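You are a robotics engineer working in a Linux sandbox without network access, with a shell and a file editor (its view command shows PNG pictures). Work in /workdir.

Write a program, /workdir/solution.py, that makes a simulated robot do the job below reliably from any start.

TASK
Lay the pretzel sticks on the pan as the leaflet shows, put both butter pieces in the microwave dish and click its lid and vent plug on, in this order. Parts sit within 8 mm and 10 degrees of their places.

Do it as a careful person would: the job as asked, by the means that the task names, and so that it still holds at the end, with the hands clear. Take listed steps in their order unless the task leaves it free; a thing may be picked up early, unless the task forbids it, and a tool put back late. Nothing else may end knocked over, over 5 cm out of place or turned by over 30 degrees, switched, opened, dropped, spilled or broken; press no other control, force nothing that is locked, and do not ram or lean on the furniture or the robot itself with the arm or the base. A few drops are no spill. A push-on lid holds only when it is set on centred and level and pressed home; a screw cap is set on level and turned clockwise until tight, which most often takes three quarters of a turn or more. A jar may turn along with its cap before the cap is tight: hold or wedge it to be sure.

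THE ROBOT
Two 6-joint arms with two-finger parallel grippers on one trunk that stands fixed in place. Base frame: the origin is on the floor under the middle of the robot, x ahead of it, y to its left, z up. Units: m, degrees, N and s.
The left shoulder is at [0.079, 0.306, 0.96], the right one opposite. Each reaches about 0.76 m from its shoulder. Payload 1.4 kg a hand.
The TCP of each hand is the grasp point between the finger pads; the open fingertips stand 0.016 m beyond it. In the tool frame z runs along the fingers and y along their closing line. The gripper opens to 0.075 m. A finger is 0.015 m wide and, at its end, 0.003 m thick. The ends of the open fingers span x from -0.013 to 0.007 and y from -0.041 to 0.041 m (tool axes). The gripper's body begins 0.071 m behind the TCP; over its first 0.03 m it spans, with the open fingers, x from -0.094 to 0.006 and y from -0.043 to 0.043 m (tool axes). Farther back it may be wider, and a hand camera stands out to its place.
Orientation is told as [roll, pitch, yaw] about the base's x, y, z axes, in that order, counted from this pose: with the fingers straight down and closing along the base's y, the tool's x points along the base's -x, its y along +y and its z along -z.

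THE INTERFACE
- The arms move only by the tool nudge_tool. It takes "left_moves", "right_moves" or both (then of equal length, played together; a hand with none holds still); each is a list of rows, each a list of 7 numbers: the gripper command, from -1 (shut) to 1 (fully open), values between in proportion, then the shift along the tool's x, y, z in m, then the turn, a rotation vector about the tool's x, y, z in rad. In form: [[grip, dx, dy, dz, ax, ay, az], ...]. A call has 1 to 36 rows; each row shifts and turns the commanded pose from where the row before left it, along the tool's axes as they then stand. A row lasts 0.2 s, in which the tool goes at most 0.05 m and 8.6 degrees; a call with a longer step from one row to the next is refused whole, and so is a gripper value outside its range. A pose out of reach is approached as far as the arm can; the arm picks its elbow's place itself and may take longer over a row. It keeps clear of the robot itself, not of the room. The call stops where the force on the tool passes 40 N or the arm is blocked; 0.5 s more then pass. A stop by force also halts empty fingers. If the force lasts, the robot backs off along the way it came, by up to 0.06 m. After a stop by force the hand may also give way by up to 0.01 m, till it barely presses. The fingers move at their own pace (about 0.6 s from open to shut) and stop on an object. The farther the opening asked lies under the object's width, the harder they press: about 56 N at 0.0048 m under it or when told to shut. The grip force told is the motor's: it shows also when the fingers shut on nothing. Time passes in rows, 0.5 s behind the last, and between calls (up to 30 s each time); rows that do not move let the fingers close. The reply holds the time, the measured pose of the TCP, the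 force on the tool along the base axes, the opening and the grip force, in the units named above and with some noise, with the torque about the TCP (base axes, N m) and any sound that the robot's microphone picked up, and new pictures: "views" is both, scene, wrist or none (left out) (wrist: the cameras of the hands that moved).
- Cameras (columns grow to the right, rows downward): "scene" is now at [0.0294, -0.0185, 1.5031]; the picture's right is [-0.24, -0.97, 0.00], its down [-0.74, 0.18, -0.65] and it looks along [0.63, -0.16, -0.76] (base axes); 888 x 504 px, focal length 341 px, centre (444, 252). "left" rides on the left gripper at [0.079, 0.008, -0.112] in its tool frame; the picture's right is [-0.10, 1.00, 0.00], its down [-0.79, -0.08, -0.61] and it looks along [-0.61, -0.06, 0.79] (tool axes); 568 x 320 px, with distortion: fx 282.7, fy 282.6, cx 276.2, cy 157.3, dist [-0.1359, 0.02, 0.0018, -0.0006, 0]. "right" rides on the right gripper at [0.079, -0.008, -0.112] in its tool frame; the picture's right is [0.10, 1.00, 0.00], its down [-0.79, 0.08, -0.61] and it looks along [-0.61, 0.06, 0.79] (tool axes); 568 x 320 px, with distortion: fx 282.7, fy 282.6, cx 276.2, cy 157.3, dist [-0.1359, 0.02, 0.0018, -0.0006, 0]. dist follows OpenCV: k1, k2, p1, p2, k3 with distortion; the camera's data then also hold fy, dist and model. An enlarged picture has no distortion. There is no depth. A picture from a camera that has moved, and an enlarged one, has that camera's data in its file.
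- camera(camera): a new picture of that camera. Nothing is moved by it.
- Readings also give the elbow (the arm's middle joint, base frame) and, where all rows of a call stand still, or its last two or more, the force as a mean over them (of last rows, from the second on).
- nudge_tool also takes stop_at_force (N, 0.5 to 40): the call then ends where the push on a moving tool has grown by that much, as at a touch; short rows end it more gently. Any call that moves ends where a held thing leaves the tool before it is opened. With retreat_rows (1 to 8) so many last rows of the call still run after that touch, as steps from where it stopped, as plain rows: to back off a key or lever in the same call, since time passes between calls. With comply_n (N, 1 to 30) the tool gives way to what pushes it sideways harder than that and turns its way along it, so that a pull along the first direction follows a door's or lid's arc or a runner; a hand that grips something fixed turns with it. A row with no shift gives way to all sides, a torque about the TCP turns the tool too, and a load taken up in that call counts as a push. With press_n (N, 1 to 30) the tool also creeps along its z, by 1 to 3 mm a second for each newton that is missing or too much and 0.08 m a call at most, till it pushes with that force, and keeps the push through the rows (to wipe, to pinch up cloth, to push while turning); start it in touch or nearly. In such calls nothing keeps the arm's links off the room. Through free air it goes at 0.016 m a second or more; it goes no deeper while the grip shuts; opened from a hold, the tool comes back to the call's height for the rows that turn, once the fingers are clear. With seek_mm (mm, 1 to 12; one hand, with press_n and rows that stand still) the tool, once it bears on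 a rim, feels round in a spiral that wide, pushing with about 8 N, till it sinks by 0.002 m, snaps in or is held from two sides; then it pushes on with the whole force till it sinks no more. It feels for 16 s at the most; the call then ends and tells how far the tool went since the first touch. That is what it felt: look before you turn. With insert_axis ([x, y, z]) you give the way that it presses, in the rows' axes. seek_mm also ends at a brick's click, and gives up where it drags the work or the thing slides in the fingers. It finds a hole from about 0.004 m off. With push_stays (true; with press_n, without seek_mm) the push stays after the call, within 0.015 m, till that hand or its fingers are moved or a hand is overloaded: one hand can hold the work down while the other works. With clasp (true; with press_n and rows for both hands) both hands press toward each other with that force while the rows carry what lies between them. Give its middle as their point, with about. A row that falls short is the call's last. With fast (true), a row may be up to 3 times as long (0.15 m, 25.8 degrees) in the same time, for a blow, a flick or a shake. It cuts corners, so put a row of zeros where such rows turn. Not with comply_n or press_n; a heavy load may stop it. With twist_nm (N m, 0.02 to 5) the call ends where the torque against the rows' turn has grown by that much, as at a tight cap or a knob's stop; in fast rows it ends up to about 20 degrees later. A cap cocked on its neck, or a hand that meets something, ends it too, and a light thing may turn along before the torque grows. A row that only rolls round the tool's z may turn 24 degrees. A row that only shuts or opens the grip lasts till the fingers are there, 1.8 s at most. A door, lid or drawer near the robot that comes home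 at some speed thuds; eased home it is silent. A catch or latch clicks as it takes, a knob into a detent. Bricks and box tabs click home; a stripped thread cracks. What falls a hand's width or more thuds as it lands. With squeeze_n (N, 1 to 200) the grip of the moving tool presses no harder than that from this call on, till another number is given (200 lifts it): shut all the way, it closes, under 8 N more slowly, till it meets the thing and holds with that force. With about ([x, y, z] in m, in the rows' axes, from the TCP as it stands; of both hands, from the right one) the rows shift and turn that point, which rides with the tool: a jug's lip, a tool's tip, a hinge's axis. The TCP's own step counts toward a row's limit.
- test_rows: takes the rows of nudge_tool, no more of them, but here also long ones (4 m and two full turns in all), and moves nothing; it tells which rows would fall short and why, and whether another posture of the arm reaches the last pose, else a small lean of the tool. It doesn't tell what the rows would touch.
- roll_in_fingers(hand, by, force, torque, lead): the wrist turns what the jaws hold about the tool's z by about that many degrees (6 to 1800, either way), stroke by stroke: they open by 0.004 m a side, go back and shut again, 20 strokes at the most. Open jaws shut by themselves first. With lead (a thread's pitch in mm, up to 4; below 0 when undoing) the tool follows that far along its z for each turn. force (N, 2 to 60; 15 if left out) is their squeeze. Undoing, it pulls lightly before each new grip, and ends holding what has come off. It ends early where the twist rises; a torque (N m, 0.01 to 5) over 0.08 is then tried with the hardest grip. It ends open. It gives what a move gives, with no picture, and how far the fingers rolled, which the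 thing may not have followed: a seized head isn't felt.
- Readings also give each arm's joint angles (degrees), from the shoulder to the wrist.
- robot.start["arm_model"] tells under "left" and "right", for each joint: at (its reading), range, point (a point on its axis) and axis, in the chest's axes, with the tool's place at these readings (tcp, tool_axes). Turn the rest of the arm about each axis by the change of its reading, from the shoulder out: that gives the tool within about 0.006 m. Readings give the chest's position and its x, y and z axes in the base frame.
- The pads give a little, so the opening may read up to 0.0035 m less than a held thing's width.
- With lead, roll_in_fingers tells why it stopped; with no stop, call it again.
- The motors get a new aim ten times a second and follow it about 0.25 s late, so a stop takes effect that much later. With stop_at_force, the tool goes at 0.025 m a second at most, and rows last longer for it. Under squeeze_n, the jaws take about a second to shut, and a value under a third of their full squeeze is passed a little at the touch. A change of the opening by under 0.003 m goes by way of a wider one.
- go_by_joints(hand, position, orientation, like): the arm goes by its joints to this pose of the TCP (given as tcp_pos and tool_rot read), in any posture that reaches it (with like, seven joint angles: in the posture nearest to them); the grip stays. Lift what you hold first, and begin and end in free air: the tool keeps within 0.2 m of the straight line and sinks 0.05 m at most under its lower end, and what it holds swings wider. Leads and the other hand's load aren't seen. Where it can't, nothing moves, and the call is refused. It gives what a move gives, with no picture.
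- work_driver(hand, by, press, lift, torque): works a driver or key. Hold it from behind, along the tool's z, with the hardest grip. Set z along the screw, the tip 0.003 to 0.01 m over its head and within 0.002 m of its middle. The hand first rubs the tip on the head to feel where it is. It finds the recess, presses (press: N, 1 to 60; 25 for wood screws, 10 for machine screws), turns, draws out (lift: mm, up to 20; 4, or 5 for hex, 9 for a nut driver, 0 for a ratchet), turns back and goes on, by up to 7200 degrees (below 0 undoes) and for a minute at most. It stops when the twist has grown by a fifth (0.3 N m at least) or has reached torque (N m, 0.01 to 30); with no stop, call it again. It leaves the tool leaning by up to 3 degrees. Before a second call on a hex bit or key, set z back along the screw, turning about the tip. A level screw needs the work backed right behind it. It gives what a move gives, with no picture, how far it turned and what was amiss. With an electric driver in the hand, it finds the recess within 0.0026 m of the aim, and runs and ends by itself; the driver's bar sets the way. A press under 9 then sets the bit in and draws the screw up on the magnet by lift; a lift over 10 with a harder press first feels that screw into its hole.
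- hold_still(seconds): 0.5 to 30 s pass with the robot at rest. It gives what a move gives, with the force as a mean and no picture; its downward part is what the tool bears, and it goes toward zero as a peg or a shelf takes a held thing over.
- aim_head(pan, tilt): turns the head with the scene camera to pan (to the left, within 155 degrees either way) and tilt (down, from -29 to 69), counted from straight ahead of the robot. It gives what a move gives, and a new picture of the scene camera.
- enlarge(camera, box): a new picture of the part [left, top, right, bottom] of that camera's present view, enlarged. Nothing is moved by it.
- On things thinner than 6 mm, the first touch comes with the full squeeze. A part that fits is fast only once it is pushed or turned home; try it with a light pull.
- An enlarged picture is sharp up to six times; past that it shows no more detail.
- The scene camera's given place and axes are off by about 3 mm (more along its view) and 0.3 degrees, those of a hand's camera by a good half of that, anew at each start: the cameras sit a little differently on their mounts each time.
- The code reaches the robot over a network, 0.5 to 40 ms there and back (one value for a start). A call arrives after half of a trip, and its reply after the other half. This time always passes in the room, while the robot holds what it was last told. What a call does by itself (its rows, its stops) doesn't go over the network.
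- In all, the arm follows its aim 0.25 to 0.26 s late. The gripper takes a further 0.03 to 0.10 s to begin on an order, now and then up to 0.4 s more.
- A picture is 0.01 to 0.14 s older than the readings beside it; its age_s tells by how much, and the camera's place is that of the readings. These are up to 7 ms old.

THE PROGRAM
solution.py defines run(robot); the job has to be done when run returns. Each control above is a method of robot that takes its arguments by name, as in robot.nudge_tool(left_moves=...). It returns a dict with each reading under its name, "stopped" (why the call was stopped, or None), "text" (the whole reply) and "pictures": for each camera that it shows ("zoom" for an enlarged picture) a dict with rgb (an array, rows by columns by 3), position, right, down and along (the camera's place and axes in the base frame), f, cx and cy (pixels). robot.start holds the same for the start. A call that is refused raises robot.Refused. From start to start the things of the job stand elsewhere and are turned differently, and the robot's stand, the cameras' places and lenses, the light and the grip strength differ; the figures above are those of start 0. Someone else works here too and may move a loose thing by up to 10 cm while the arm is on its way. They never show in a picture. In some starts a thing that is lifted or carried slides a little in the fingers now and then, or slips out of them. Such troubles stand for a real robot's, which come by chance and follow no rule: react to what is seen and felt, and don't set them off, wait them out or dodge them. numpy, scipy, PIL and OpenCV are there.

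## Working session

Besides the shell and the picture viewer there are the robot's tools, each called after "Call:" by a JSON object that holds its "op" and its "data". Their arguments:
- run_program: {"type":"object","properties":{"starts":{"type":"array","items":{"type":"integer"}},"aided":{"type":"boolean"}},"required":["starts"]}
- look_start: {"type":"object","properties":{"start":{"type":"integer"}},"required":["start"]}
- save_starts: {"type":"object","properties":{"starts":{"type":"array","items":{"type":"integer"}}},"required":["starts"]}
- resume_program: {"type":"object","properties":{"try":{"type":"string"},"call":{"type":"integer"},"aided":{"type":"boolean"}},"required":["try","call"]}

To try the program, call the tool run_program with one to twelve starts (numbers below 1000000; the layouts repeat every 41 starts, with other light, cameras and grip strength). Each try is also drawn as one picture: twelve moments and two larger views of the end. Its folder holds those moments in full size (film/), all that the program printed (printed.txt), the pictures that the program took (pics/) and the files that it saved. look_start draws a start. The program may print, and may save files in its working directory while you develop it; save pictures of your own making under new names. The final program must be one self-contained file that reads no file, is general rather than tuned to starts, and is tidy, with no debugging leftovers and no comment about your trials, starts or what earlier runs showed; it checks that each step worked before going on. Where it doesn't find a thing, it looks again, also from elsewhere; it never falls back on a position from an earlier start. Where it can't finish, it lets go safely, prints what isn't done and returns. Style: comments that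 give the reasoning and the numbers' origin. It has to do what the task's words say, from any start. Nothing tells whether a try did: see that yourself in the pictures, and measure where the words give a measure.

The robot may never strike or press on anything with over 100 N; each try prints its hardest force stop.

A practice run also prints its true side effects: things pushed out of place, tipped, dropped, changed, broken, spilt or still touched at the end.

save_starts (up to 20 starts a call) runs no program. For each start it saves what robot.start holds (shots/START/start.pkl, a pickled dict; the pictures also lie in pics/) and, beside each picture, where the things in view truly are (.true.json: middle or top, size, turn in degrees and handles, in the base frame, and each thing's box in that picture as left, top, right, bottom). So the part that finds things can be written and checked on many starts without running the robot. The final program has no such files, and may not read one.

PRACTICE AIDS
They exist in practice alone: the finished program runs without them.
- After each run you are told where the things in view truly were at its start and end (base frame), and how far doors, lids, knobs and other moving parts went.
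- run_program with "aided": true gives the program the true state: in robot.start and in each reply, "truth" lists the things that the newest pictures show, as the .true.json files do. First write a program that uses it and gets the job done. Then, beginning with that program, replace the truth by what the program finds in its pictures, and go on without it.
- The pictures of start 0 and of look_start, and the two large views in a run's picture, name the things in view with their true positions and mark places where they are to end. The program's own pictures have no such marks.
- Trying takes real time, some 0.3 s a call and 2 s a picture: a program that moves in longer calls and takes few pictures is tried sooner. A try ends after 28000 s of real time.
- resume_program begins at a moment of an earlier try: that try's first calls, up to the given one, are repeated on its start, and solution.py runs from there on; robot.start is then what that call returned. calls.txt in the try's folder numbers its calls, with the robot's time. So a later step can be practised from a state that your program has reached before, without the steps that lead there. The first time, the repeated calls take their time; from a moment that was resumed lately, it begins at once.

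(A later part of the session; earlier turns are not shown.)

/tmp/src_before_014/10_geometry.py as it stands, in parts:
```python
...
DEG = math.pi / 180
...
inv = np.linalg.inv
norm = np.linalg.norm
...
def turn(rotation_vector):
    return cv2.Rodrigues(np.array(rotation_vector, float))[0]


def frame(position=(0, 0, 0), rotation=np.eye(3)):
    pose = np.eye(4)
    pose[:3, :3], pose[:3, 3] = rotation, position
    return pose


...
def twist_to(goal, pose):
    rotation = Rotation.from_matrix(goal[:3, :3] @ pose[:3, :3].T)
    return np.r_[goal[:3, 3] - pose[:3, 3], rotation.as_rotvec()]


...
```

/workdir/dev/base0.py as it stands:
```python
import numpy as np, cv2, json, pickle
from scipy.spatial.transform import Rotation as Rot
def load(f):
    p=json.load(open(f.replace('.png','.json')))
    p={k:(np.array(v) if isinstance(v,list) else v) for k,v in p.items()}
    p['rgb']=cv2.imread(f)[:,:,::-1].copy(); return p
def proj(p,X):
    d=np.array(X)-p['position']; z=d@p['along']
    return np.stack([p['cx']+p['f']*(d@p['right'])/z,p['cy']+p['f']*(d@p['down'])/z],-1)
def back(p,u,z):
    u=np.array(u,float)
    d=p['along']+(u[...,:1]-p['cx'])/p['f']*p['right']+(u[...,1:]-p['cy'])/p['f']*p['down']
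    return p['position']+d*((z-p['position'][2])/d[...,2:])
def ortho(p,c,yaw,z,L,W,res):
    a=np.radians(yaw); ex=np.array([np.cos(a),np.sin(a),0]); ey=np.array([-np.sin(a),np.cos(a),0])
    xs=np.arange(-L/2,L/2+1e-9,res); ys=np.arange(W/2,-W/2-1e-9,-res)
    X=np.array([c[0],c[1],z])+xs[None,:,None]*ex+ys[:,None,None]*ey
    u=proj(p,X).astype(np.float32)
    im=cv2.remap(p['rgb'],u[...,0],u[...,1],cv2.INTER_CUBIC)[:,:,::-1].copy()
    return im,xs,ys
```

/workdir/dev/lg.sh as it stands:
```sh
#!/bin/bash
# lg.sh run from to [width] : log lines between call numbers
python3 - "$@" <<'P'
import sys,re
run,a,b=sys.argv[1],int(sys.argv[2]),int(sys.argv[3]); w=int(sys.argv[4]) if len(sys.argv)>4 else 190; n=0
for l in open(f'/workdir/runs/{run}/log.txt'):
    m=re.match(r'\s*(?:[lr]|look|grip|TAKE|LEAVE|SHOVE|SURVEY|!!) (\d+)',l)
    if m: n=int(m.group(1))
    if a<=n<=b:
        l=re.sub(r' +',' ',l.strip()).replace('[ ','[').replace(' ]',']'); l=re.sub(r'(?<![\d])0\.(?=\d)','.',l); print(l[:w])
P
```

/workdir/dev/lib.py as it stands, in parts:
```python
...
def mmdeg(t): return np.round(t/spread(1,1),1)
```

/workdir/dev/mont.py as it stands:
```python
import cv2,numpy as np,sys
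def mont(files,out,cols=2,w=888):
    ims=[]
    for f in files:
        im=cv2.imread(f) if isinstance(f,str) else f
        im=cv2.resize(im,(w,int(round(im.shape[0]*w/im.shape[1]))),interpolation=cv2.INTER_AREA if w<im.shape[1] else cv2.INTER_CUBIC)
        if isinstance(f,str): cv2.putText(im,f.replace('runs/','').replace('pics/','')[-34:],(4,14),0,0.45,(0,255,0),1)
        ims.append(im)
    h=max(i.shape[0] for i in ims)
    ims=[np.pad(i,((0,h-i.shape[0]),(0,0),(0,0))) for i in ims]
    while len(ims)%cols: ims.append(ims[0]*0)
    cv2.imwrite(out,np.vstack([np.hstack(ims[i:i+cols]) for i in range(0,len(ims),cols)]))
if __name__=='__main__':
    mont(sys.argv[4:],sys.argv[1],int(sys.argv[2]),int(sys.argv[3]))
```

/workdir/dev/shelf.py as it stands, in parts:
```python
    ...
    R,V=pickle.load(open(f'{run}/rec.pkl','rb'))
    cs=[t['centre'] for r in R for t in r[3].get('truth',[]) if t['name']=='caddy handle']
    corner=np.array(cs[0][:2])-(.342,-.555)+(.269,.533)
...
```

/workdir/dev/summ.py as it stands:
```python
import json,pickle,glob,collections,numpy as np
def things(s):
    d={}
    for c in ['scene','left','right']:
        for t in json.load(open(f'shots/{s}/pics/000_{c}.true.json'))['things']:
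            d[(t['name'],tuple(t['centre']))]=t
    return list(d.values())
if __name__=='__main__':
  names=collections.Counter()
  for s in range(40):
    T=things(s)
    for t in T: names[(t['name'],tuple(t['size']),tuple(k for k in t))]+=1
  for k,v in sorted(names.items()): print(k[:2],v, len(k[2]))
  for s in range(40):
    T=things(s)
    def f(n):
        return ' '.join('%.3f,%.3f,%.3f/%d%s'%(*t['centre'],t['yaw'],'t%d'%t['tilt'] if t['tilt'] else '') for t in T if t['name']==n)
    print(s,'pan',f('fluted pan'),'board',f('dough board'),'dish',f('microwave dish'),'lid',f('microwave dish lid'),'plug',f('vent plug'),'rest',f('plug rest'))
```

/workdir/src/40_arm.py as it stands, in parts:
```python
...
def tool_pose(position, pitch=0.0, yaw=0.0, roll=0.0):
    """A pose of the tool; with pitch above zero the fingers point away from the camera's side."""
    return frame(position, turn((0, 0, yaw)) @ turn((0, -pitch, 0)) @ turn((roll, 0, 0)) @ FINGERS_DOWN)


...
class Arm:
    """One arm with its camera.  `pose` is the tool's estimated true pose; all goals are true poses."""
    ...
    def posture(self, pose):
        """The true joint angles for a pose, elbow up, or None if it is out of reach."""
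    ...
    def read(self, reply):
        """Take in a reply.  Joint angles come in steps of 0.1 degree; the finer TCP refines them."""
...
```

```bash
cd /workdir && cat > dev/cmd.py <<'E'
exec(open('/workdir/dev/lib.py').read())
def track(run):
    R,V=pickle.load(open(f'{run}/rec.pkl','rb')); C={}; last={}
    for n,name,k,rep in R:
        if 'left_tcp_pos' not in rep: continue
        P={}
        for h in ('left','right'):
            r,p,y=np.array(rep[h+'_tool_rot'])*DEG; P[h]=tool_pose(rep[h+'_tcp_pos'],-p,y,r)
        if name=='nudge_tool':
            h='left' if 'left_moves' in k else 'right'
            if h not in C: C[h]=P[h]
            else:
                for row in k[h+'_moves']: C[h]=C[h]@frame(row[1:4],turn(row[4:]))
            yield n,h,k,rep,C[h],P[h]
            if rep['stopped']: C[h]=P[h]
if __name__=='__main__':
    import re
    for run in sys.argv[1:]:
        push={int(a):b for a,b in re.findall(r"[lr] (\d+) n.*'push': (\d+)",open(run+'/log.txt').read())}; s=''
        for n,h,k,rep,C,P in track(run):
            if n in push: t=mmdeg(twist_to(C,P)); s+=('\n ' if push[n]=='5' else '')+' %s:%.0fmm/%.0fd/r%d/F%.0f%s%s'%(push[n],norm(t[:3]),norm(t[3:]),len(k[h+'_moves']),rep[h+'_contact_force'][2],'STOP'*bool(rep['stopped']),'SNAP'*('snap' in rep['text']))
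        print(run,s)
E
python dev/cmd.py runs/020_start* | cut -c1-170; grep -rh -A6 "test_rows" runs/00*/printed.txt 2>/dev/null | head; grep -l "test_rows\|go_by_joints" runs/*/calls.txt | head -5
```

```text
runs/020_start44 
  5:26mm/4d/r2/F9 12:48mm/8d/r2/F13 20:71mm/13d/r2/F18SNAP
  5:22mm/3d/r2/F7SNAP
runs/020_start45 
  5:21mm/3d/r2/F7 12:42mm/7d/r2/F12 20:64mm/11d/r2/F19 27:74mm/13d/r2/F20SNAP
  5:31mm/4d/r2/F16 12:47mm/7d/r2/F20
runs/020_start55 
runs/020_start66 
  5:25mm/5d/r2/F9 12:45mm/8d/r2/F14 20:64mm/12d/r2/F17 27:82mm/16d/r2/F24 33:89mm/17d/r2/F24 39:103mm/19d/r2/F28 45:116mm/22d/r2/F33
  5:14mm/2d/r2/F8 12:33mm/6d/r2/F13 20:50mm/9d/r2/F17 27:62mm/11d/r2/F19SNAP
  5:28mm/4d/r2/F13 12:47mm/9d/r2/F20
  5:30mm/5d/r2/F13 12:48mm/9d/r2/F20
  5:30mm/5d/r2/F13 12:48mm/9d/r2/F20
  5:30mm/5d/r2/F14 12:48mm/9d/r2/F20
  5:25mm/4d/r2/F14 12:46mm/8d/r2/F20
runs/020_start69 
  5:37mm/5d/r2/F10 12:68mm/11d/r2/F14 20:99mm/16d/r2/F21SNAP
  5:41mm/5d/r2/F13 12:65mm/9d/r2/F18
runs/020_start71 
  5:50mm/8d/r2/F8 12:98mm/17d/r3/F14 20:156mm/28d/r3/F1STOP
  5:41mm/6d/r2/F9 12:91mm/14d/r3/F15
  5:42mm/6d/r2/F10 12:99mm/16d/r3/F18 20:155mm/27d/r3/F2STOP
runs/020_start73 
  5:34mm/5d/r2/F8 12:61mm/10d/r2/F14 20:90mm/15d/r2/F19 27:112mm/19d/r2/F23SNAP
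  5:62mm/11d/r3/F10 12:110mm/20d/r3/F16
  5:63mm/11d/r2/F13 12:117mm/22d/r3/F17
  5:63mm/11d/r2/F12 12:114mm/21d/r3/F17
  5:69mm/12d/r2/F13 12:117mm/21d/r3/F18
  5:46mm/8d/r2/F3 12:100mm/18d/r3/F12 20:156mm/29d/r3/F1STOP
  5:27mm/4d/r2/F10 12:53mm/8d/r2/F16 20:82mm/13d/r2/F23 27:100mm/17d/r2/F29 33:112mm/20d/r2/F30 39:130mm/22d/r2/F36
  5:26mm/8d/r2/F8 12:53mm/13d/r2/F14 20:88mm/20d/r2/F20 27:115mm/25d/r2/F26 33:137mm/30d/r2/F31 39:172mm/37d/r2/F5STOP
  5:69mm/13d/r3/F13 12:131mm/25d/r3/F1STOP
  5:34mm/5d/r2/F12 12:61mm/9d/r2/F19
  5:31mm/5d/r2/F11 12:60mm/9d/r2/F18
  5:20mm/5d/r2/F9 12:57mm/9d/r2/F18
  5:18mm/5d/r2/F7 12:50mm/8d/r2/F14 20:79mm/13d/r2/F22 27:91mm/16d/r2/F25 33:109mm/19d/r2/F29 39:126mm/22d/r2/F35
  5:17mm/6d/r2/F5 12:41mm/9d/r2/F13 20:70mm/13d/r2/F20 27:104mm/17d/r2/F29 33:113mm/21d/r2/F30 39:132mm/24d/r2/F36
runs/020_start8 
  5:28mm/4d/r2/F7 12:54mm/9d/r2/F15 20:79mm/14d/r2/F21SNAP
  5:36mm/4d/r2/F11 12:53mm/7d/r2/F20
runs/012_start7/calls.txt
```

```bash
cd /workdir && cat > /tmp/s.py <<'E'
import sys; sys.argv=sys.argv[:1]
exec(open('/workdir/dev/cmd.py').read())
for n,h,k,rep,C,P in track('runs/020_start71'):
    if 355<=n<=378:
        a=Arm.__new__(Arm); a.side=-1; a.unseat=inv(frame((.06,-.3,.96))); j=a.posture(C)
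        print(n,len(k[h+'_moves']),rep['clock'],np.delete(rep[h+'_joint angles'],2),None if j is None else np.round(j/DEG,1),mmdeg(twist_to(P,C)))
E
python /tmp/s.py; cat $(dirname $(grep -l "test_rows" runs/*/calls.txt | head -1))/printed.txt | head -8 | cut -c1-400
```

```text
355 18 698.2 [ -6.   63.3  58.8  23.1  71.3 -19.8] [ -5.6  64.3  58.8  22.8  71.1 -20. ] [ 1.9 -5.6  9.9 -0.2 -0.7 -0.8]
357 5 701.1 [ -3.9  83.9  25.   39.   72.3 -18.1] [ -3.5  80.5  29.8  35.3  72.3 -18.2] [ -6.1  -4.  -13.4   0.2   2.4  -0.5]
360 20 708.2 [-50.3  -5.5 110.5  69.2  84.5 -25.1] [-50.6  -4.8 108.6  69.6  84.8 -25.9] [-2.   6.8 -5.2  0.9  0.2 -0.5]
363 18 720.1 [ 0.8 59.8 61.6 20.7 95.2  8.7] [ 1.1 60.7 62.6 20.6 95.2  8.7] [ 7.6 -2.5 15.   0.1 -1.8 -0.3]
365 5 723.1 [-0.1 80.8 27.3 36.9 94.5  7.3] [ 0.1 79.8 29.1 35.1 94.1  7.1] [-2.9 -2.8 -2.8 -0.2  1.  -0.6]
368 19 729.8 [-50.8  -4.8 108.4  69.7  84.5 -25. ] [-50.7  -4.5 107.5  70.3  84.6 -25.6] [-1.1  1.2 -2.7  0.2 -0.  -0.8]
371 17 741.0 [-2.7 57.9 69.  13.8 83.6 -5.2] [-2.4 59.2 68.6 13.5 82.8 -5.6] [ 0.5 -5.6  9.8 -0.4 -0.5 -1.2]
373 5 743.4 [-1.9 73.5 40.9 25.2 83.5 -5.2] [-1.5 74.9 41.7 25.  83.2 -5.4] [ 7.5 -5.8 19.4 -0.2 -2.  -0.7]
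375 4 745.3 [-1.9 75.  40.3 25.8 83.6 -5.2] [-1.6 75.6 41.4 25.2 83.6 -5.4] [ 5.1 -3.9 12.   0.1 -1.1 -0.4]
376 5 746.8 [-1.9 76.9 41.1 22.7 83.6 -5.2] [-1.6 78.  42.1 22.  83.3 -5.4] [ 6.8 -4.1 17.1 -0.2 -1.5 -0.6]
377 2 748.9 [-1.9 77.3 40.4 22.9 83.6 -5.2] [-1.6 78.  42.1 22.  83.3 -5.4] [ 7.6 -4.1 15.9 -0.2 -1.5 -0.6]
378 4 750.2 [-1.9 73.9 42.8 24.3 83.6 -5.2] [-1.6 73.6 41.  25.3 83.3 -5.4] [ -5.3  -4.  -12.4  -0.2   1.1  -0.6]
```

```bash
cd /workdir && sed -i 's/^    if a<=n<=b:/    if a<=n<=b and not re.search(r"None \\[.stops so far: \\d+.\\]",l):/' dev/lg.sh; for s in 45 66 69 8 73; do echo == $s; grep "TAKE\|SETBACK\|SHOVE\|LEAVE\|left at\|snap\|SOUND\|thud" runs/020_start$s/log.txt | sed -n '/TAKE.*vent plug/,$p' | cut -c1-140 | head -22; done
```

```text
== 45
TAKE 309 vent plug (0.265 -0.061 0.741 y1 t0) right cost 0.2 grasp (-0.004 0.000 0.012 p15 y0 r0) to closed dish (0.000 0.000 0.023 y0 t0) t
SETBACK the vent plug is not where it was expected
TAKE 315 vent plug (0.264 -0.061 0.741 y0 t0) right cost 0.2 grasp (-0.004 0.000 0.012 p15 y0 r0) to closed dish (0.000 0.000 0.023 y0 t0) t
LEAVE 327 vent plug closed dish (0.000 0.000 0.023 y0 t0) pivot 0
   !! 344 None ['heard: snap']
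   left at [-0.6  0.5  0.9]
== 66
TAKE 331 vent plug (0.332 -0.249 0.737 y5 t64) right cost 10.9 grasp (-0.007 0.000 0.010 p50 y0 r0) to closed dish (0.000 0.000 0.023 y0 t0)
LEAVE 341 vent plug closed dish (0.000 0.000 0.023 y0 t0) pivot -1
SETBACK the vent plug doesn't go home
LEAVE 392 vent plug closed dish (0.000 0.000 0.023 y0 t0) pivot -1
   !! 400 None ['heard: snap', 'stops so far: 1']
   left at [-1.3 -0.1  1. ]
== 69
TAKE 320 vent plug (0.328 0.018 0.741 y-1 t0) right cost 0.2 grasp (-0.004 0.000 0.012 p15 y0 r0) to closed dish (0.000 0.000 0.023 y0 t0) t
LEAVE 332 vent plug closed dish (0.000 0.000 0.023 y0 t0) pivot 2
   !! 348 None ['heard: snap']
   left at [-2.5  0.   3.1]
== 8
TAKE 289 vent plug (0.236 -0.436 0.742 y-0 t0) right cost 0.3 grasp (-0.004 0.000 0.012 p15 y0 r0) to closed dish (0.000 0.000 0.023 y0 t0) 
LEAVE 300 vent plug closed dish (0.000 0.000 0.023 y0 t0) pivot 1
   !! 319 None ['heard: snap']
   left at [0.1 0.6 1.5]
== 73
TAKE 294 vent plug (0.369 -0.244 0.747 y143 t66) right cost 0.3 grasp (-0.005 0.000 0.012 p20 y0 r0) to closed dish (0.000 0.000 0.023 y0 t0
SETBACK the vent plug is not where it was expected
TAKE 300 vent plug (0.370 -0.245 0.743 y149 t64) right cost 1.5 grasp (-0.006 0.000 0.012 p30 y0 r0) to closed dish (0.000 0.000 0.023 y0 t0
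SOUND vent plug (0.371 -0.245 0.743 y149 t64) -> (0.370 -0.243 0.742 y-92 t91)
SETBACK from near, the grip planned for the vent plug looks poor
TAKE 306 vent plug (0.370 -0.243 0.743 y-92 t92) right cost 6.1 grasp (-0.007 0.000 0.009 p55 y0 r0) to closed dish (0.000 0.000 0.023 y0 t0
LEAVE 317 vent plug closed dish (0.000 0.000 0.023 y0 t0) pivot -1
SETBACK the right arm stopped in row 3 (right hand): the arm was blocked (hand on something outside); the commanded pose is now the measured
LEAVE 367 vent plug closed dish (0.000 0.000 0.023 y0 t0) pivot 1
SETBACK the right arm stopped in row 1 (right hand): the arm was blocked (hand on something outside); the commanded pose is now the measured
LEAVE 389 vent plug closed dish (0.000 0.000 0.023 y0 t0) pivot -0
SETBACK the right arm stopped in row 2 (right hand): the arm was blocked; the commanded pose is now the measured one
LEAVE 409 vent plug closed dish (0.000 0.000 0.023 y0 t0) pivot 8
SETBACK the right arm stopped in row 3 (right hand): the arm was blocked; the commanded pose is now the measured one
LEAVE 426 vent plug closed dish (0.000 0.000 0.023 y0 t0) pivot 6
SETBACK the vent plug doesn't go home
LEAVE 493 vent plug None (0.355 0.130 0.741 y0 t0) pivot 5
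   left at [-2.3  2.3 -8.2]
TAKE 513 vent plug (0.345 0.122 0.736 y-125 t90) right cost 10.1 grasp (-0.001 0.000 0.013 p-25 y0 r0) to closed dish (0.000 0.000 0.023 y0 
SETBACK the vent plug is not where it was expected
TAKE 519 vent plug (0.345 0.122 0.736 y-125 t90) right cost 13.9 grasp (-0.001 0.000 0.013 p-25 y0 r0) to closed dish (0.000 0.000 0.023 y0 
SETBACK the vent plug is not where it was expected
```

```bash
cd /workdir && dev/lg.sh 020_start8 297 323 150; python - <<'E'
import sys; sys.path.insert(0,'dev')
from mont import *
import glob
def pick(run,lo,hi): return [f for f in sorted(glob.glob(f'runs/{run}/v*.jpg')) if lo<=int(f[-7:-4])<=hi]
fs=pick('020_start8',300,316)[:4]+pick('020_start45',310,314)[-1:]+pick('020_start66',341,350)[-1:]+pick('020_start73',317,330)[:3]
ims=[]
for f in fs:
    im=cv2.imread(f)[110:410,240:660].copy(); cv2.putText(im,f[14:],(4,14),0,.5,(0,255,0),1); ims.append(im)
mont(ims,'/tmp/a.png',3,420)
E
```

```text
r 297 n4 (.236 -.431 .754 p15 y-91 r-0) miss [.3 -1.1 .3 -.3 -.4 .1] F [-.6 .8 1.9] gap 40.3
grip 298 (0,) {'squeeze_n': 30} gap 20.8 29.6
r 299 n3 (.236 -.432 .779 p15 y-91 r0) miss [-.5 .1 -.8 -0. -.1 -.1] F [.2 -.6 -2.5] gap 20.8
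look 300 d [-0. .1 -0. 0. 0. -0.] | CD 83/.67/1.5, BB 54/.73/3.3, Plug 23/.89/.4 | held [-4.5 -.1 -6.5 -30.4 -7.6 -84.9]
LEAVE 300 vent plug closed dish (.000 .000 .023 y0 t0) pivot 1
r 301 n11 (.396 -.460 .854 p15 y-132 r-0) miss [-1.7 -2.8 2.7 -.3 -.1 -.1] F [-3.6 .2 .1] gap 20.8
look 302 d [1. -.4 .5 -.1 -.2 -0.] | CD 96/.72/1.2, BB 68/.64/2.7, Plug 23/.70/.4 | held [0. -0. .1 -0. -.5 0.]
berth c.4 lean 0 lift .0 swing 0
r 303 n4 (.397 -.460 .825 p15 y-132 r-0) miss [-2.2 -.7 1.4 -.3 .1 -.1] F [-.9 -1.4 .5] gap 20.8
look 304 d [.1 -.1 0. -.1 0. .1] | CD 93/.71/.5, BB 74/.44/3.7, Plug 24/.58/.6 | held [.1 -0. 0. -.1 -.6 0.]
berth c.3 lean 0 lift .0 swing 0
r 305 n2 (.397 -.460 .822 p14 y-132 r-0) miss [-1.6 1. .1 .2 .4 .1] F [-3.4 .7 0.] gap 20.8
r 306 n1 (.397 -.460 .822 p14 y-132 r-0) miss [1.4 -.6 .4 -.2 -.3 .1] F [.1 .4 1.1] gap 20.8
r 307 n1 (.397 -.460 .822 p14 y-132 r-0) miss [-1. .5 -.1 0. .2 -.1] F [1. .5 -.7] gap 20.8
r 308 n1 (.397 -.460 .822 p14 y-132 r-0) miss [3.3 -1.5 2. -.3 -.5 -0.] F [-3.5 1.8 .4] gap 20.8
r 309 n5 (.397 -.460 .809 p14 y-132 r-0) miss [3.5 -1.6 9.3 -.4 -.8 -0.] F [1.4 .3 7.2] gap 20.8
r 310 n1 (.397 -.460 .809 p14 y-132 r-0) miss [3.1 -1.6 8.3 -.4 -.6 -.1] F [-1.9 -.3 11.4] gap 20.8 {'push': 5}
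r 311 n1 (.397 -.460 .809 p14 y-132 r-0) miss [2.9 -1.3 7.2 -.3 -.5 -0.] F [-.6 -.6 19.9] gap 20.8 {'push': 12}
r 312 n1 (.397 -.460 .809 p14 y-132 r-0) miss [3.5 -1.6 8.9 -.4 -.7 -0.] F [-1.6 .5 9.4] gap 20.8
r 313 n2 (.397 -.460 .827 p14 y-132 r-0) miss [-2.7 1.4 -1.5 .2 .5 -0.] F [-.3 .4 -2.5] gap 20.8
look 314 d [.4 .1 -.1 0. -.1 -0.] | CD 88/.69/.7, BB 74/.58/1.1, Plug 23/.70/.5 | held [.1 -0. -0. -0. -.8 0.]
berth c.4 lean 0 lift .0 swing -0
r 315 n2 (.397 -.461 .822 p14 y-132 r-0) miss [-.6 2.4 -5.4 .1 .4 -.1] F [-1.3 .5 .6] gap 20.8
r 316 n2 (.397 -.461 .822 p14 y-132 r-0) miss [-.8 2.4 -3.1 .2 .6 .1] F [.9 -.1 -2.] gap 20.8
r 317 n1 (.397 -.461 .822 p14 y-132 r-0) miss [1.8 .2 -.8 -.2 -.2 0.] F [1. -.4 -2.] gap 20.8
r 318 n1 (.397 -.461 .822 p14 y-132 r-0) miss [-3.4 2.1 -.5 .1 .5 -0.] F [0. -1.3 -.5] gap 20.8
!! 319 None ['heard: snap']
r 319 n4 (.397 -.461 .809 p14 y-132 r-0) miss [-.1 1. .5 .3 .1 -0.] F [-.4 1.3 3.3] gap 20.8
r 320 n1 (.397 -.461 .809 p14 y-132 r-0) miss [-.3 .9 .5 .2 -0. -0.] F [2.1 -.7 1.9] gap 20.8
grip 321 (.027,) {} gap 27.1 1.1
r 322 n5 (.396 -.460 .849 p14 y-132 r0) miss [.7 -.7 -.7 -0. 0. -.1] F [.8 .3 -2.4] gap 26.7
look 323 d [.6 .1 .1 0. -.1 0.] | CD 84/.73/1.2, BB 84/.57/1.1, Plug 52/.70/2.1
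left at [.1 .6 1.5]
```

View /tmp/a.png

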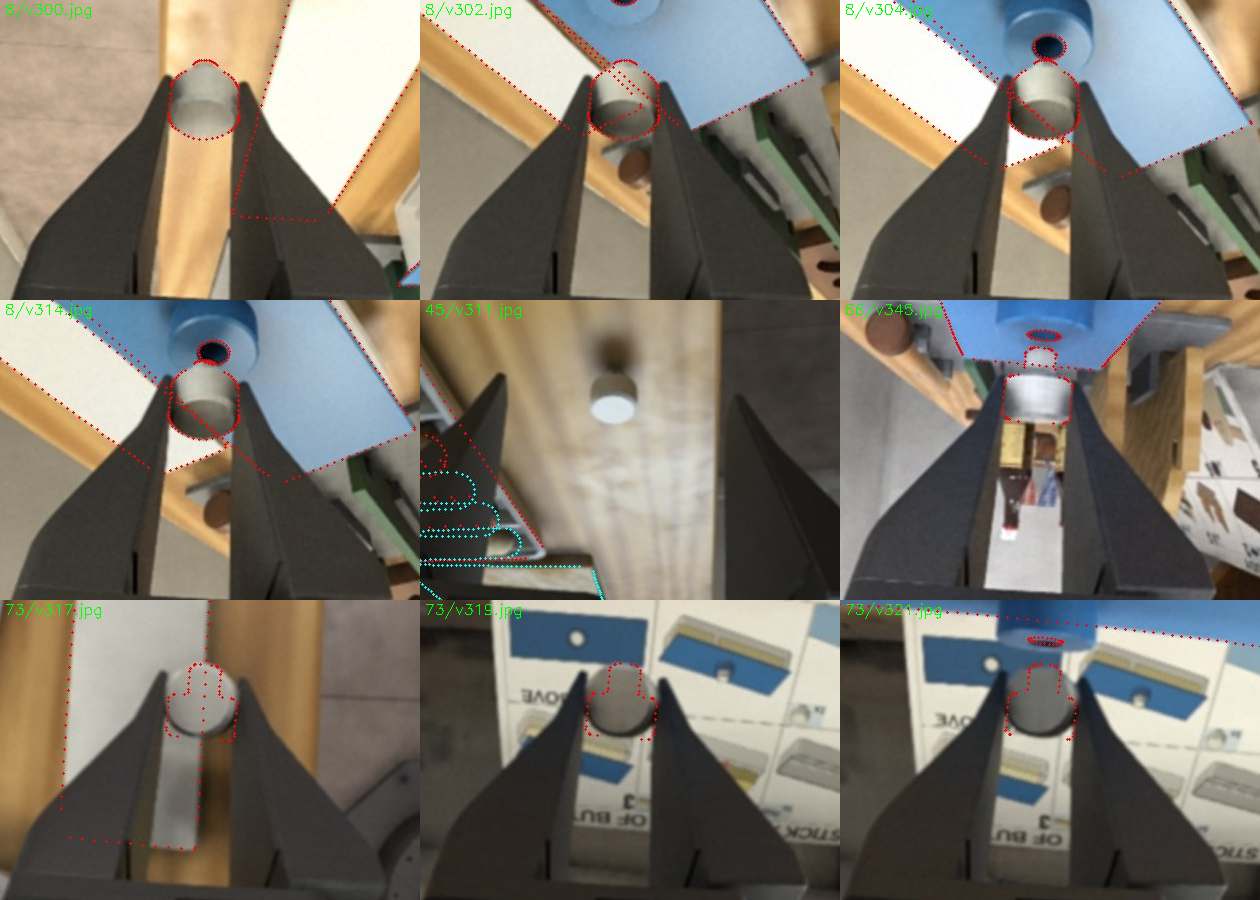

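```bash
cd /workdir && cat src/30_estimate.py; grep -n "def cylinder_edges" -A22 src/20_shapes.py; grep -n "HEAD_RADIUS,\|OUTLINE,.*=" src/*.py | head -4
```

```text
# ---------------------------------------------------------------------------------------------
# Pictures, edge fitting and the filter
# ---------------------------------------------------------------------------------------------

def tones(rgb):
    """(log G, log R/G, log G/B).  Shade changes only the first, a colour cast shifts the others."""
    logs = np.log(np.asarray(rgb, np.float32) + 8)      # the 8 keeps grain in dark pixels small
    return np.stack([logs[..., 1], logs[..., 0] - logs[..., 1], logs[..., 1] - logs[..., 2]], -1)


def likeness(rgb, colour, tint):
    """How near the pixels are to a colour (the last two of the tones), 0 to 1.

    An overexposed channel may truly be as bright as the others ask.  That counts the less, the
    more it takes, and less again for pure white, which could be anything.
    """
    levels = np.log(rgb + 8) - np.float32([colour[0], 0, -colour[1]])
    lift = (levels.max(-1, keepdims=True) - levels) * np.clip((rgb - 240) / 10, 0, 1)
    plain, lifted = (np.exp(-0.5 * (np.diff(values) ** 2).sum(-1) / tint ** 2) for values in (levels, levels + lift))
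    return np.maximum(plain, lifted * np.exp(-0.5 * (lift.max(-1) / 0.3) ** 2) * np.clip((255 - rgb.min(-1)) / 30, 0.5, 1))


def given_pose(picture):
    axes = np.c_[picture["right"], picture["down"], picture["along"]]
    return frame(picture["position"], Rotation.from_matrix(axes).as_matrix())


class View:
    """A picture and the camera (the head or an arm, unmoved since) that took it."""

    def __init__(self, picture, camera):
        self.camera, self.given = camera, given_pose(picture)
        self.rgb = cv2.GaussianBlur(np.asarray(picture["rgb"], np.float32), (0, 0), 0.7)
        self.focal = np.array([picture["f"], picture.get("fy", picture["f"])])
        self.middle = np.array([picture["cx"], picture["cy"]]) - 0.5    # arrays count pixel centres
        self.distortion = picture.get("dist", np.zeros(5))
        self.refresh()
        self.free = np.ones(self.rgb.shape[:2], np.float32)
        for corners in camera.blinds():
            hull = cv2.convexHull(self.project(corners).round().astype(np.int32))
            cv2.fillConvexPoly(self.free, hull, 0)
        margin = 1 + 2 * int(self.focal[0] * 0.012)                     # 1.5 mm at the fingertips
        self.free = cv2.erode(self.free, np.ones((margin, margin)))

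    def refresh(self):
        self.pose = self.camera.eye(self.given)
        self.eye = self.pose[:3, 3]

    def project(self, points):
        local = (np.asarray(points) - self.eye) @ self.pose[:3, :3]
        x, y = np.moveaxis(np.clip(local[..., :2] / np.maximum(local[..., 2:], MM), -2, 2), -1, 0)
        k1, k2, p1, p2, k3 = self.distortion
        r2 = x * x + y * y
        gain = 1 + r2 * (k1 + r2 * (k2 + r2 * k3))
        return np.stack([x * gain + 2 * p1 * x * y + p2 * (r2 + 2 * x * x),
                         y * gain + 2 * p2 * x * y + p1 * (r2 + 2 * y * y)], -1) * self.focal + self.middle

    @staticmethod
    def sample(image, pixels):
        """Values at a two-dimensional array of pixels; NaN outside the picture."""
        pixels = pixels.astype(np.float32)
        return cv2.remap(image, pixels[..., 0], pixels[..., 1], cv2.INTER_LINEAR,
                         borderMode=cv2.BORDER_CONSTANT, borderValue=(math.nan,) * 4)

    def slide(self, points, height):
        """The points at that height which show in the same pixels."""
        return self.eye + (points - self.eye) * (height - self.eye[2]) / (points[..., 2:] - self.eye[2])


def match_edges(view, thing, looks, pixels, normals, window):
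    """Search across each model edge for the real one: (offset in pixels, weight, was it in view)."""
    reach = math.ceil(2.5 * window.max()) + 4
    offsets = np.arange(-reach, reach + 0.1, 0.5)
    line = pixels[:, None] + offsets[None, :, None] * normals[:, None]
    along = (normals[:, ::-1] * (1, -1))[:, None]
    profile = sum(view.sample(view.rgb, line + k * along) for k in (-1.5, 0, 1.5)) / 3
    free = np.isfinite(profile[..., 0])
    if not isinstance(thing, Fingers):
        free &= view.sample(view.free, line) > 0.5
    profile = np.nan_to_num(profile)

    def at(values, shift):
        return values[:, 6 + shift:values.shape[1] - 6 + shift]

    # Steps count relative to the local brightness.  Shadows make steps in brightness alone, so
    # steps in colour count double.
    level = (profile[..., 1] * free).sum(1, keepdims=True) / (free.sum(1, keepdims=True) + 1) + 15
    step = (at(profile, -2) - at(profile, 2)) / level[..., None]
    drop = step.mean(2)
    change = np.sqrt(drop ** 2 + 4 * ((step - drop[..., None]) ** 2).sum(2))
    grey = profile.mean(2)
    ridge = (2 * at(grey, 0) - at(grey, -4) - at(grey, 4)) / level
    looks = looks[:, None]
    strength = np.maximum(np.select([looks == BRIGHT, looks == DARK, looks == LINE], [drop, -drop, ridge], change), 0)
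    own, pale = (likeness(profile, np.multiply(thing.colour, share) + view.camera.cast, thing.tint) for share in (1, 0.55))
    glaring = 0.6 * pale * (profile[..., 1] > 160)
    trust = np.where(looks == OUTLINE, np.sqrt(at(np.maximum(own, glaring), -5)) * (1 - 0.7 * at(own, 5)), 1)
    trust = trust * at(free, -5) * at(free, 5) * strength ** 2 / (strength ** 2 + np.where(looks == OUTLINE, 0.08, 0.04) ** 2)

    before, here, after = strength[:, :-2], strength[:, 1:-1], strength[:, 2:]
    peak = (here >= before) & (here > after)
    exact = offsets[7:-7] + np.clip(0.25 * (before - after) / np.minimum(before - 2 * here + after, -1e-9), -0.5, 0.5)
    score = peak * trust[:, 1:-1] * np.exp(-0.5 * (exact / window[:, None]) ** 2)
    best = np.arange(len(pixels)), score.argmax(1)
    centre = len(offsets) // 2
    return exact[best], score[best], free[:, centre - 5] & free[:, centre + 5]


class Fit:
    """A thing's edge model fitted to a view, starting at `start` with the covariance `prior`.

    twist: from the start to the fitted pose; information: what the edges alone tell of it;
    seen: how many edge points were in view; quality: their mean weight, 0 to 1;
    merit: grows with the length of outline matched in the picture, to compare different starts.
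    """

    def __init__(self, view, thing, start, prior, screens=()):
        values, vectors = np.linalg.eigh(prior)
        root = vectors * np.sqrt(np.maximum(values, 0))
        self.twist, self.information, self.pull = np.zeros(6), np.zeros((6, 6)), np.zeros(6)
        self.pose, self.seen, self.quality, self.merit, self.surprise = start, 0, 0.0, 0.0, 0.0
        scale = view.focal[0] / norm(start[:3, 3] - view.eye)
        finest = max(1.0, 1.6 * thing.roughness[0] * MM * scale)
        widest, rounds_left = 22.0, 3
        while rounds_left:
            edges = thing.edges(apply(inv(self.pose), view.eye))
            points = apply(self.pose, edges[:, :3])
            shown = np.ones(len(edges), bool)
            for screen in screens:
                shown &= ~screen.hides(points, view.eye)
            if shown.sum() < 8:
                self.seen, self.quality, self.merit = 0, 0.0, 0.0
                return
            edges, points, rotation = edges[shown], points[shown], self.pose[:3, :3]
            pixels = view.project(points)
            flow = np.stack([view.project(points + 1e-5 * axis) - pixels for axis in np.eye(3)], 2) / 1e-5
            along, outward = (np.einsum("nij,nj->ni", flow, edges[:, k:k + 3] @ rotation.T) for k in (3, 6))
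            normals = unit(along)[:, ::-1] * (1, -1)
            normals *= np.where((normals * outward).sum(1) < 0, -1, 1)[:, None]
            push = np.einsum("ni,nij->nj", normals, flow)
            slope = np.hstack([push, np.cross(points - self.pose[:3, 3], push)])
            # The search begins as wide as the pose is uncertain and narrows round by round.
            window = np.minimum(np.maximum(1.3 * norm(slope @ root, axis=1), 2 * finest), widest)
            offset, weight, in_view = match_edges(view, thing, edges[:, 9], pixels, normals, window)
            self.seen = int(in_view.sum())
            self.quality = weight[in_view].sum() / max(self.seen, 1)
            self.merit = ((weight - 0.1) * norm(along, axis=1) / norm(edges[:, 3:6], axis=1))[in_view].sum() * MM
            if window.max() > 4 * finest and isinstance(thing, Pan):
                weight = weight * (edges[:, 9] == OUTLINE)      # one ridge looks like the next
            weighted = slope * (weight / window ** 2)[:, None]
            if thing.softness:      # what a change of its width can explain tells nothing of its pose
                swell = push @ rotation[:, 1] * edges[:, 1] * thing.softness
                share = swell * weight / window ** 2
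                weighted -= np.outer(share, share @ slope) / (1 + share @ swell)
            self.information = slope.T @ weighted
            self.pull = weighted.T @ (offset + slope @ self.twist)
            whitened = np.linalg.solve(root.T @ self.information @ root + np.eye(6), root.T @ self.pull)
            self.twist, self.surprise = root @ whitened, norm(whitened)
            self.pose = twisted(start, self.twist)
            rounds_left -= widest <= finest
            widest = max(finest, 0.7 * window.max())

    def evidence(self, prior):
        """Log likelihood of the fit under that covariance, but for a constant."""
        blend = np.eye(6) + self.information @ prior
        return 0.5 * (self.pull @ prior @ np.linalg.solve(blend, self.pull) - np.linalg.slogdet(blend)[1])


NUDGED = spread((3, 3, 0), (0, 0, 2))       # on the table
SLID = spread((5, 0, 4), (0, 6, 0))         # between the pads, in the tool frame


class World:
    """The things on the table, and a Kalman filter over their poses and the robot's errors."""

    def __init__(self):
        # What to look for, in this order: each find may rest on those before it.
        self.kinds = [Pan, DoughBoard, Dish, ButterBoard, Lid, WholeButter, HalfButter, SaltedStick, RyeStick, Plug]
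        self.things, self.fixed, self.corner = [], [], None
        self.lost = []          # things that turned out not to be where they were thought to be
        self.mishaps = []       # poses of the tool at which a grip or a shove came to nothing
        self.slots, self.covariance = {}, np.zeros((0, 0))

    def forget(self, owner):
        if owner in self.slots:
            gone = self.slots.pop(owner)
            self.covariance = np.delete(np.delete(self.covariance, gone, 0), gone, 1)
            self.slots = {key: slot - len(gone) * (slot[0] > gone[0]) for key, slot in self.slots.items()}

    def lose(self, thing):
        self.forget(thing)
        self.things.remove(thing)
        self.lost.append(thing)

    def fasten(self, part):
        """The lid or the plug has clicked home, so it is no longer a thing of its own."""
        merged = (Dish, Butter, Lid) if isinstance(part, Lid) else Plug
        self.kinds = [kind for kind in self.kinds if not issubclass(kind, merged)]
        for thing in self.all(merged):
            self.lose(thing)
        if isinstance(part, Lid):
            self.kinds.insert(0, ClosedDish)
            self.things.append(ClosedDish(flat(*part.centre[:2], TABLE + ClosedDish.foot, yaw_of(part.pose))))
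            self.enter(self.things[-1], spread((3, 3, 0.3), (0.2, 0.2, 2)))
        else:
            self.one(ClosedDish).solids = ClosedDish.solids + [solid.at(Plug.spots[0]) for solid in Plug.solids]

    def enter(self, owner, deviations):
        """Start estimating the owner's errors afresh."""
        self.forget(owner)
        slot = self.slots[owner] = len(self.covariance) + np.arange(len(deviations))
        self.covariance = np.pad(self.covariance, (0, len(deviations)))
        self.covariance[slot, slot] = np.square(deviations)

    def loosen(self, thing, deviations):
        """Allow for the thing having shifted by so much."""
        slot = self.slots[thing]
        self.covariance[slot, slot] += np.square(deviations)

    def fade(self, slot, keep, deviations):
        """Let errors that hold only near one posture decay towards their general spread."""
        self.covariance[slot] *= keep
        self.covariance[:, slot] *= keep
        self.covariance[slot, slot] += (1 - keep ** 2) * np.square(deviations)

    def all(self, kind):
        return [thing for thing in self.things if isinstance(thing, kind)]

    def one(self, kind):
        if not self.all(kind):
            raise Setback(f"the {kind.name} is not to be seen")
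        return self.all(kind)[0]

    def screens(self, thing):
        """What may hide parts of the thing."""
        return [box for other in self.all(Part) if other is not thing and norm(other.centre - thing.centre) < 0.3
                for box in other.boxes()]

    def observe(self, view, thing, least_quality=None):
        """Fit the thing in the view and, if it is there, learn from it.  Tells whether it is."""
        view.refresh()
        place = thing.place
        # How each estimated error shifts the thing relative to the camera.
        effect = np.zeros((6, len(self.covariance)))
        effect[:, self.slots[thing]] = np.eye(6) if thing.holder is None else axes_of(thing.holder.pose)
        if thing.holder is not None:
            effect[:, self.slots[thing.holder]] += thing.holder.effect_on_tool(place[:3, 3])
        effect[:, self.slots[view.camera]] -= view.camera.effect_on_view(view, place[:3, 3])
        across, deep, angle = np.hypot(thing.roughness, view.camera.roughness)
        ray = unit(place[:3, 3] - view.eye)
        noise = np.diag(spread(across, (angle, angle, angle / 3)) ** 2)
        noise[:3, :3] += np.outer(ray, ray) * (deep * MM) ** 2
        prior = effect @ self.covariance @ effect.T + noise
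        # The thing may have been nudged, or have slid in the fingers; the fit tells whether it has.
        slack = NUDGED if thing.holder is None else SLID * isinstance(thing, Part)
        shift = effect[:, self.slots[thing]] * slack
        wider = prior + shift @ shift.T
        fit = Fit(view, thing, place, wider, self.screens(thing))
        if fit.seen < 20 or fit.quality < (least_quality or thing.least_quality) or fit.surprise > 5:
            return False
        if fit.evidence(wider) > fit.evidence(prior) + 2:
            self.loosen(thing, slack)
            prior = wider
        shared = self.covariance @ effect.T
        gain = shared @ inv(np.eye(6) + fit.information @ prior)
        self.covariance -= gain @ fit.information @ shared.T
        self.covariance = (self.covariance + self.covariance.T) / 2
        change = gain @ fit.pull
        for owner, slot in self.slots.items():
            if isinstance(owner, Thing):
                owner.pose = twisted(owner.pose, change[slot])
            else:
                owner.correct(change[slot])
        view.refresh()
        return True

    def other_poses(self, part, head):
        """Where else the part may be.

        A held one may have swung.  Of a lying one, the head camera can't tell whether it is up on
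        something or on the table behind that, and of the plug hardly which way up it is.
        """
        if part.holder:
            return [part.holder.pose @ part.swung(angle) for angle in part.swings if angle]
        supports = self.fixed[1:2] + [box for other in self.things if other is not part for box in other.boxes()]
        if isinstance(part, Plug):
            sight = head.wide.slide(part.centre, TABLE + np.arange(0.005, 0.08, 0.005)[:, None])
            return [pose for ground in {TABLE, *ground_under(sight, supports)} for pose in part.stances(head.wide, ground)]
        poses = [flat(*head.wide.slide(part.centre, TABLE + part.foot + height), yaw_of(part.pose))
                 for height in np.arange(0, 0.055, 0.007)]
        return [pose for pose in poses
                if pose[2, 3] - part.foot < ground_under(apply(pose, part.sole), supports).max() + 0.004]

    def reconsider(self, view, part, head):
        """Move the estimate to one of those other poses if it fits the view clearly better."""
        view.refresh()
        rivals = [other for other in self.all(type(part)) if other is not part]
        prior = np.diag(spread((3, 3, 2), (2, 2, 15) if isinstance(part, Plug) else (4, 4, 3)) ** 2)
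        if part.holder:
            slack = axes_of(part.holder.pose) * np.hypot(SLID / 2, spread(0.7, 1))
            prior = slack @ slack.T
        fits = [Fit(view, part, start, prior, self.screens(part)) for start in [part.place] + self.other_poses(part, head)]
        best = max((fit for fit in fits if fit is fits[0] or all(rival.off(fit.pose)[0] > 0.02 for rival in rivals)),
                   key=lambda fit: 1.25 * fit.merit + 4 if fit is fits[0] else fit.merit)
        if best is not fits[0] and best.quality > part.least_quality + 0.08:
            part.pose = inv(part.holder.pose) @ best.pose if part.holder else best.pose
            self.enter(part, np.hypot(SLID / 2, spread(0.7, 1)) if part.holder else spread(3, 3))


class Head:
    """The scene camera.  From 0.9 m away it only guides the hands' cameras, hence its roughness."""
    roughness = (1.2, 12.0, 1.5)

    def __init__(self, robot, world):
        self.robot, self.error, self.cast = robot, np.zeros(6), np.zeros(2)
        world.enter(self, spread((3.5, 3, 5), 0.3))     # the stated error of its mount

    def correct(self, change):
        self.error += change

    def eye(self, given):
        return twisted(given, self.error)

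    def effect_on_view(self, view, point):
        return lever(point - view.eye)

    def blinds(self):
        return []

    def aim(self, pan, tilt):
        self.wide = View(self.robot.aim_head(pan=pan, tilt=tilt)["pictures"]["scene"], self)

    def zoom(self, points):
        """An enlarged view that holds these points."""
        self.wide.refresh()
        pixels = np.clip(self.wide.project(points), 0, np.array(self.wide.rgb.shape[1::-1]) - 1)
        box = [int(value) for value in (*pixels.min(0), *pixels.max(0) + 1)]
        return View(self.robot.enlarge(camera="scene", box=box)["pictures"]["zoom"], self)
62:def cylinder_edges(radius, low, high, chamfer, eye):
63-    """Outline of a chamfered cylinder about z: in each direction across the view, its farthest point."""
64-    view = unit(eye - (low + high) / 2 * UP)
65-    across = unit(np.cross(view, UP + 1e-6))
66-    angles = (np.arange(48) + 0.5) * math.pi / 24
67-    outward = np.outer(np.cos(angles), across) + np.outer(np.sin(angles), np.cross(view, across))
68-    outward += view * radius / norm(eye)            # the rays that graze it fan out from the eye
69-    end = np.abs(outward[:, 2]) > norm(outward[:, :2], axis=1)
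70-    z = np.where(outward[:, 2] > 0, high - chamfer * ~end, low + chamfer * ~end)
71-    points = unit(outward * (1, 1, 0)) * (radius - chamfer * end)[:, None] + np.outer(z, UP)
72-    sides = [straight(s * radius * across + (low + chamfer) * UP, s * radius * across + (high - chamfer) * UP,
73-                      s * across, OUTLINE, 0.0018) for s in (-1, 1)]
74-    return np.vstack([edge_rows(points, np.cross(view, outward), outward, OUTLINE)] + sides)
75-
76-
77-def walls(half_x, half_y, thickness, height):
78-    return [wall for s in (-1, 1) for wall in (
79-        Box.between((-half_x, s * half_y, 0), (half_x, s * (half_y - thickness), height)),
80-        Box.between((s * half_x, -half_y, 0), (s * (half_x - thickness), half_y, height)))]
81-
82-
83-class Thing:
84-    """A thing with its estimated pose; x runs along its long side.
src/20_shapes.py:14:HEAD_RADIUS, HEAD_HALF = 0.011, 0.0065
src/20_shapes.py:19:OUTLINE, CREASE, BRIGHT, DARK, LINE = range(5)
src/20_shapes.py:311:    width, squeeze, grip_zone, play = 2 * HEAD_RADIUS, 30, (-0.0045, HEAD_HALF), 0.001
src/20_shapes.py:317:        head = cylinder_edges(HEAD_RADIUS, -HEAD_HALF, HEAD_HALF, 0.0012, eye)
```

```bash
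cd /workdir && python - <<'E'
import glob,json,sys
sys.path.insert(0,'dev')
from mont import *
out=[]
for s in range(41):
    T={}
    for f in glob.glob(f'shots/{s}/pics/*.true.json'):
        d=json.load(open(f)); d=d if isinstance(d,list) else d.get('things',d)
        for t in d: T[t['name']]=t
    if 'vent plug' in T and 'caddy handle' in T:
        t=T['vent plug']; c=np.array(T['caddy handle']['centre'][:2])-(.342,-.555)+(.269,.533)
        out.append('%d:(%.2f %.2f %.3f t%d)'%(s,*(t['centre'][:2]-c),t['centre'][2],t['tilt']))
    elif 'vent plug' in T: t=T['vent plug']; out.append('%d:[%.2f %.2f %.3f t%d]'%(s,*t['centre'],t['tilt']))
    else: out.append('%d:-'%s)
print(*out)
fs=['runs/020_start73/v%d.jpg'%n for n in (296,302,308,310,515,521)]+['runs/020_start66/v333.jpg','runs/020_start66/v335.jpg']
ims=[]
for f in fs:
    im=cv2.imread(f)
    if im is None: print(f); continue
    im=im[60:300,290:610].copy(); cv2.putText(im,f[14:],(4,14),0,.5,(0,255,0),1); ims.append(im)
mont(ims,'/tmp/a.png',4,320)
E
dev/lg.sh 020_start45 311 311 200; dev/lg.sh 020_start73 296 296 250;  dev/lg.sh 020_start73 515 515 250; grep CAL runs/020_start{45,73}/log.txt | sed 's/.*cast/cast/'
```

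```text
0:[0.33 -0.32 0.736 t0] 1:[0.33 -0.41 0.736 t0] 2:[0.43 0.06 0.736 t0] 3:[0.28 -0.07 0.736 t0] 4:[0.27 -0.06 0.736 t0] 5:[0.33 -0.04 0.736 t0] 6:[0.41 -0.05 0.736 t0] 7:[0.44 0.01 0.736 t0] 8:[0.23 -0.43 0.736 t0] 9:[0.32 0.01 0.736 t0] 10:[0.31 -0.10 0.736 t0] 11:[0.30 -0.02 0.736 t0] 12:[0.39 -0.50 0.736 t0] 13:[0.33 -0.03 0.736 t0] 14:[0.33 0.26 0.736 t0] 15:[0.41 -0.16 0.736 t0] 16:[0.33 -0.32 0.736 t0] 17:[0.32 -0.10 0.736 t0] 18:[0.37 -0.09 0.736 t0] 19:[0.34 -0.22 0.736 t0] 20:[0.27 0.03 0.736 t0] 21:[0.45 -0.05 0.736 t0] 22:[0.45 -0.10 0.736 t0] 23:[0.35 -0.01 0.736 t0] 24:[0.40 -0.26 0.736 t0] 25:[0.33 -0.24 0.735 t64] 26:[0.34 0.01 0.736 t0] 27:[0.32 -0.07 0.736 t0] 28:[0.33 0.02 0.736 t0] 29:[0.41 -0.01 0.736 t0] 30:[0.44 -0.17 0.736 t0] 31:[0.26 -0.10 0.736 t0] 32:[0.36 -0.24 0.742 t0] 33:[0.32 -0.18 0.736 t0] 34:[0.42 -0.00 0.736 t0] 35:[0.45 -0.15 0.736 t0] 36:[0.35 0.04 0.736 t0] 37:[0.31 -0.02 0.736 t0] 38:[0.29 -0.34 0.736 t0] 39:[0.38 0.00 0.736 t0] 40:-
look 311 d [-.1 .8 .4 .2 -0. -0.] | Pan 44/.83/.7, ~SS 30/.35/3.8, SS 54/.48/3.9, RS 31/.36/2.9, RS 54/.50/2.4, xPlug 66/.25/.9
look 296 d [-.4 1.1 -.5 .1 .1 .2] | CD 59/.93/3.0, Pan 52/.94/3.6, ~BB 72/.94/4.2, SS 66/.54/1.5, RS 44/.49/3.9, xPlug 59/.19/.8
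look 515 d [1.1 -.9 -.3 -.1 0. -.3] | Pan 38/.41/3.1, DB 146/.79/5.1, SS 50/.32/2.5, ~SS 62/.40/6.4, RS 57/.37/1.6, xPlug 58/.27/2.2
cast [-12.   -7.2] head [-2.8  1.3  5.3 -0.2 -0.   0.1]
cast [-7.6 -3.7] head [-2.7  0.3  4.9 -0.1 -0.   0.1]
cast [0.6 2.4] head [-2.3 -0.2  3.1 -0.  -0.   0. ]
cast [-1.2  1.3] head [-2.4 -0.4  2.6  0.  -0.1  0. ]
```

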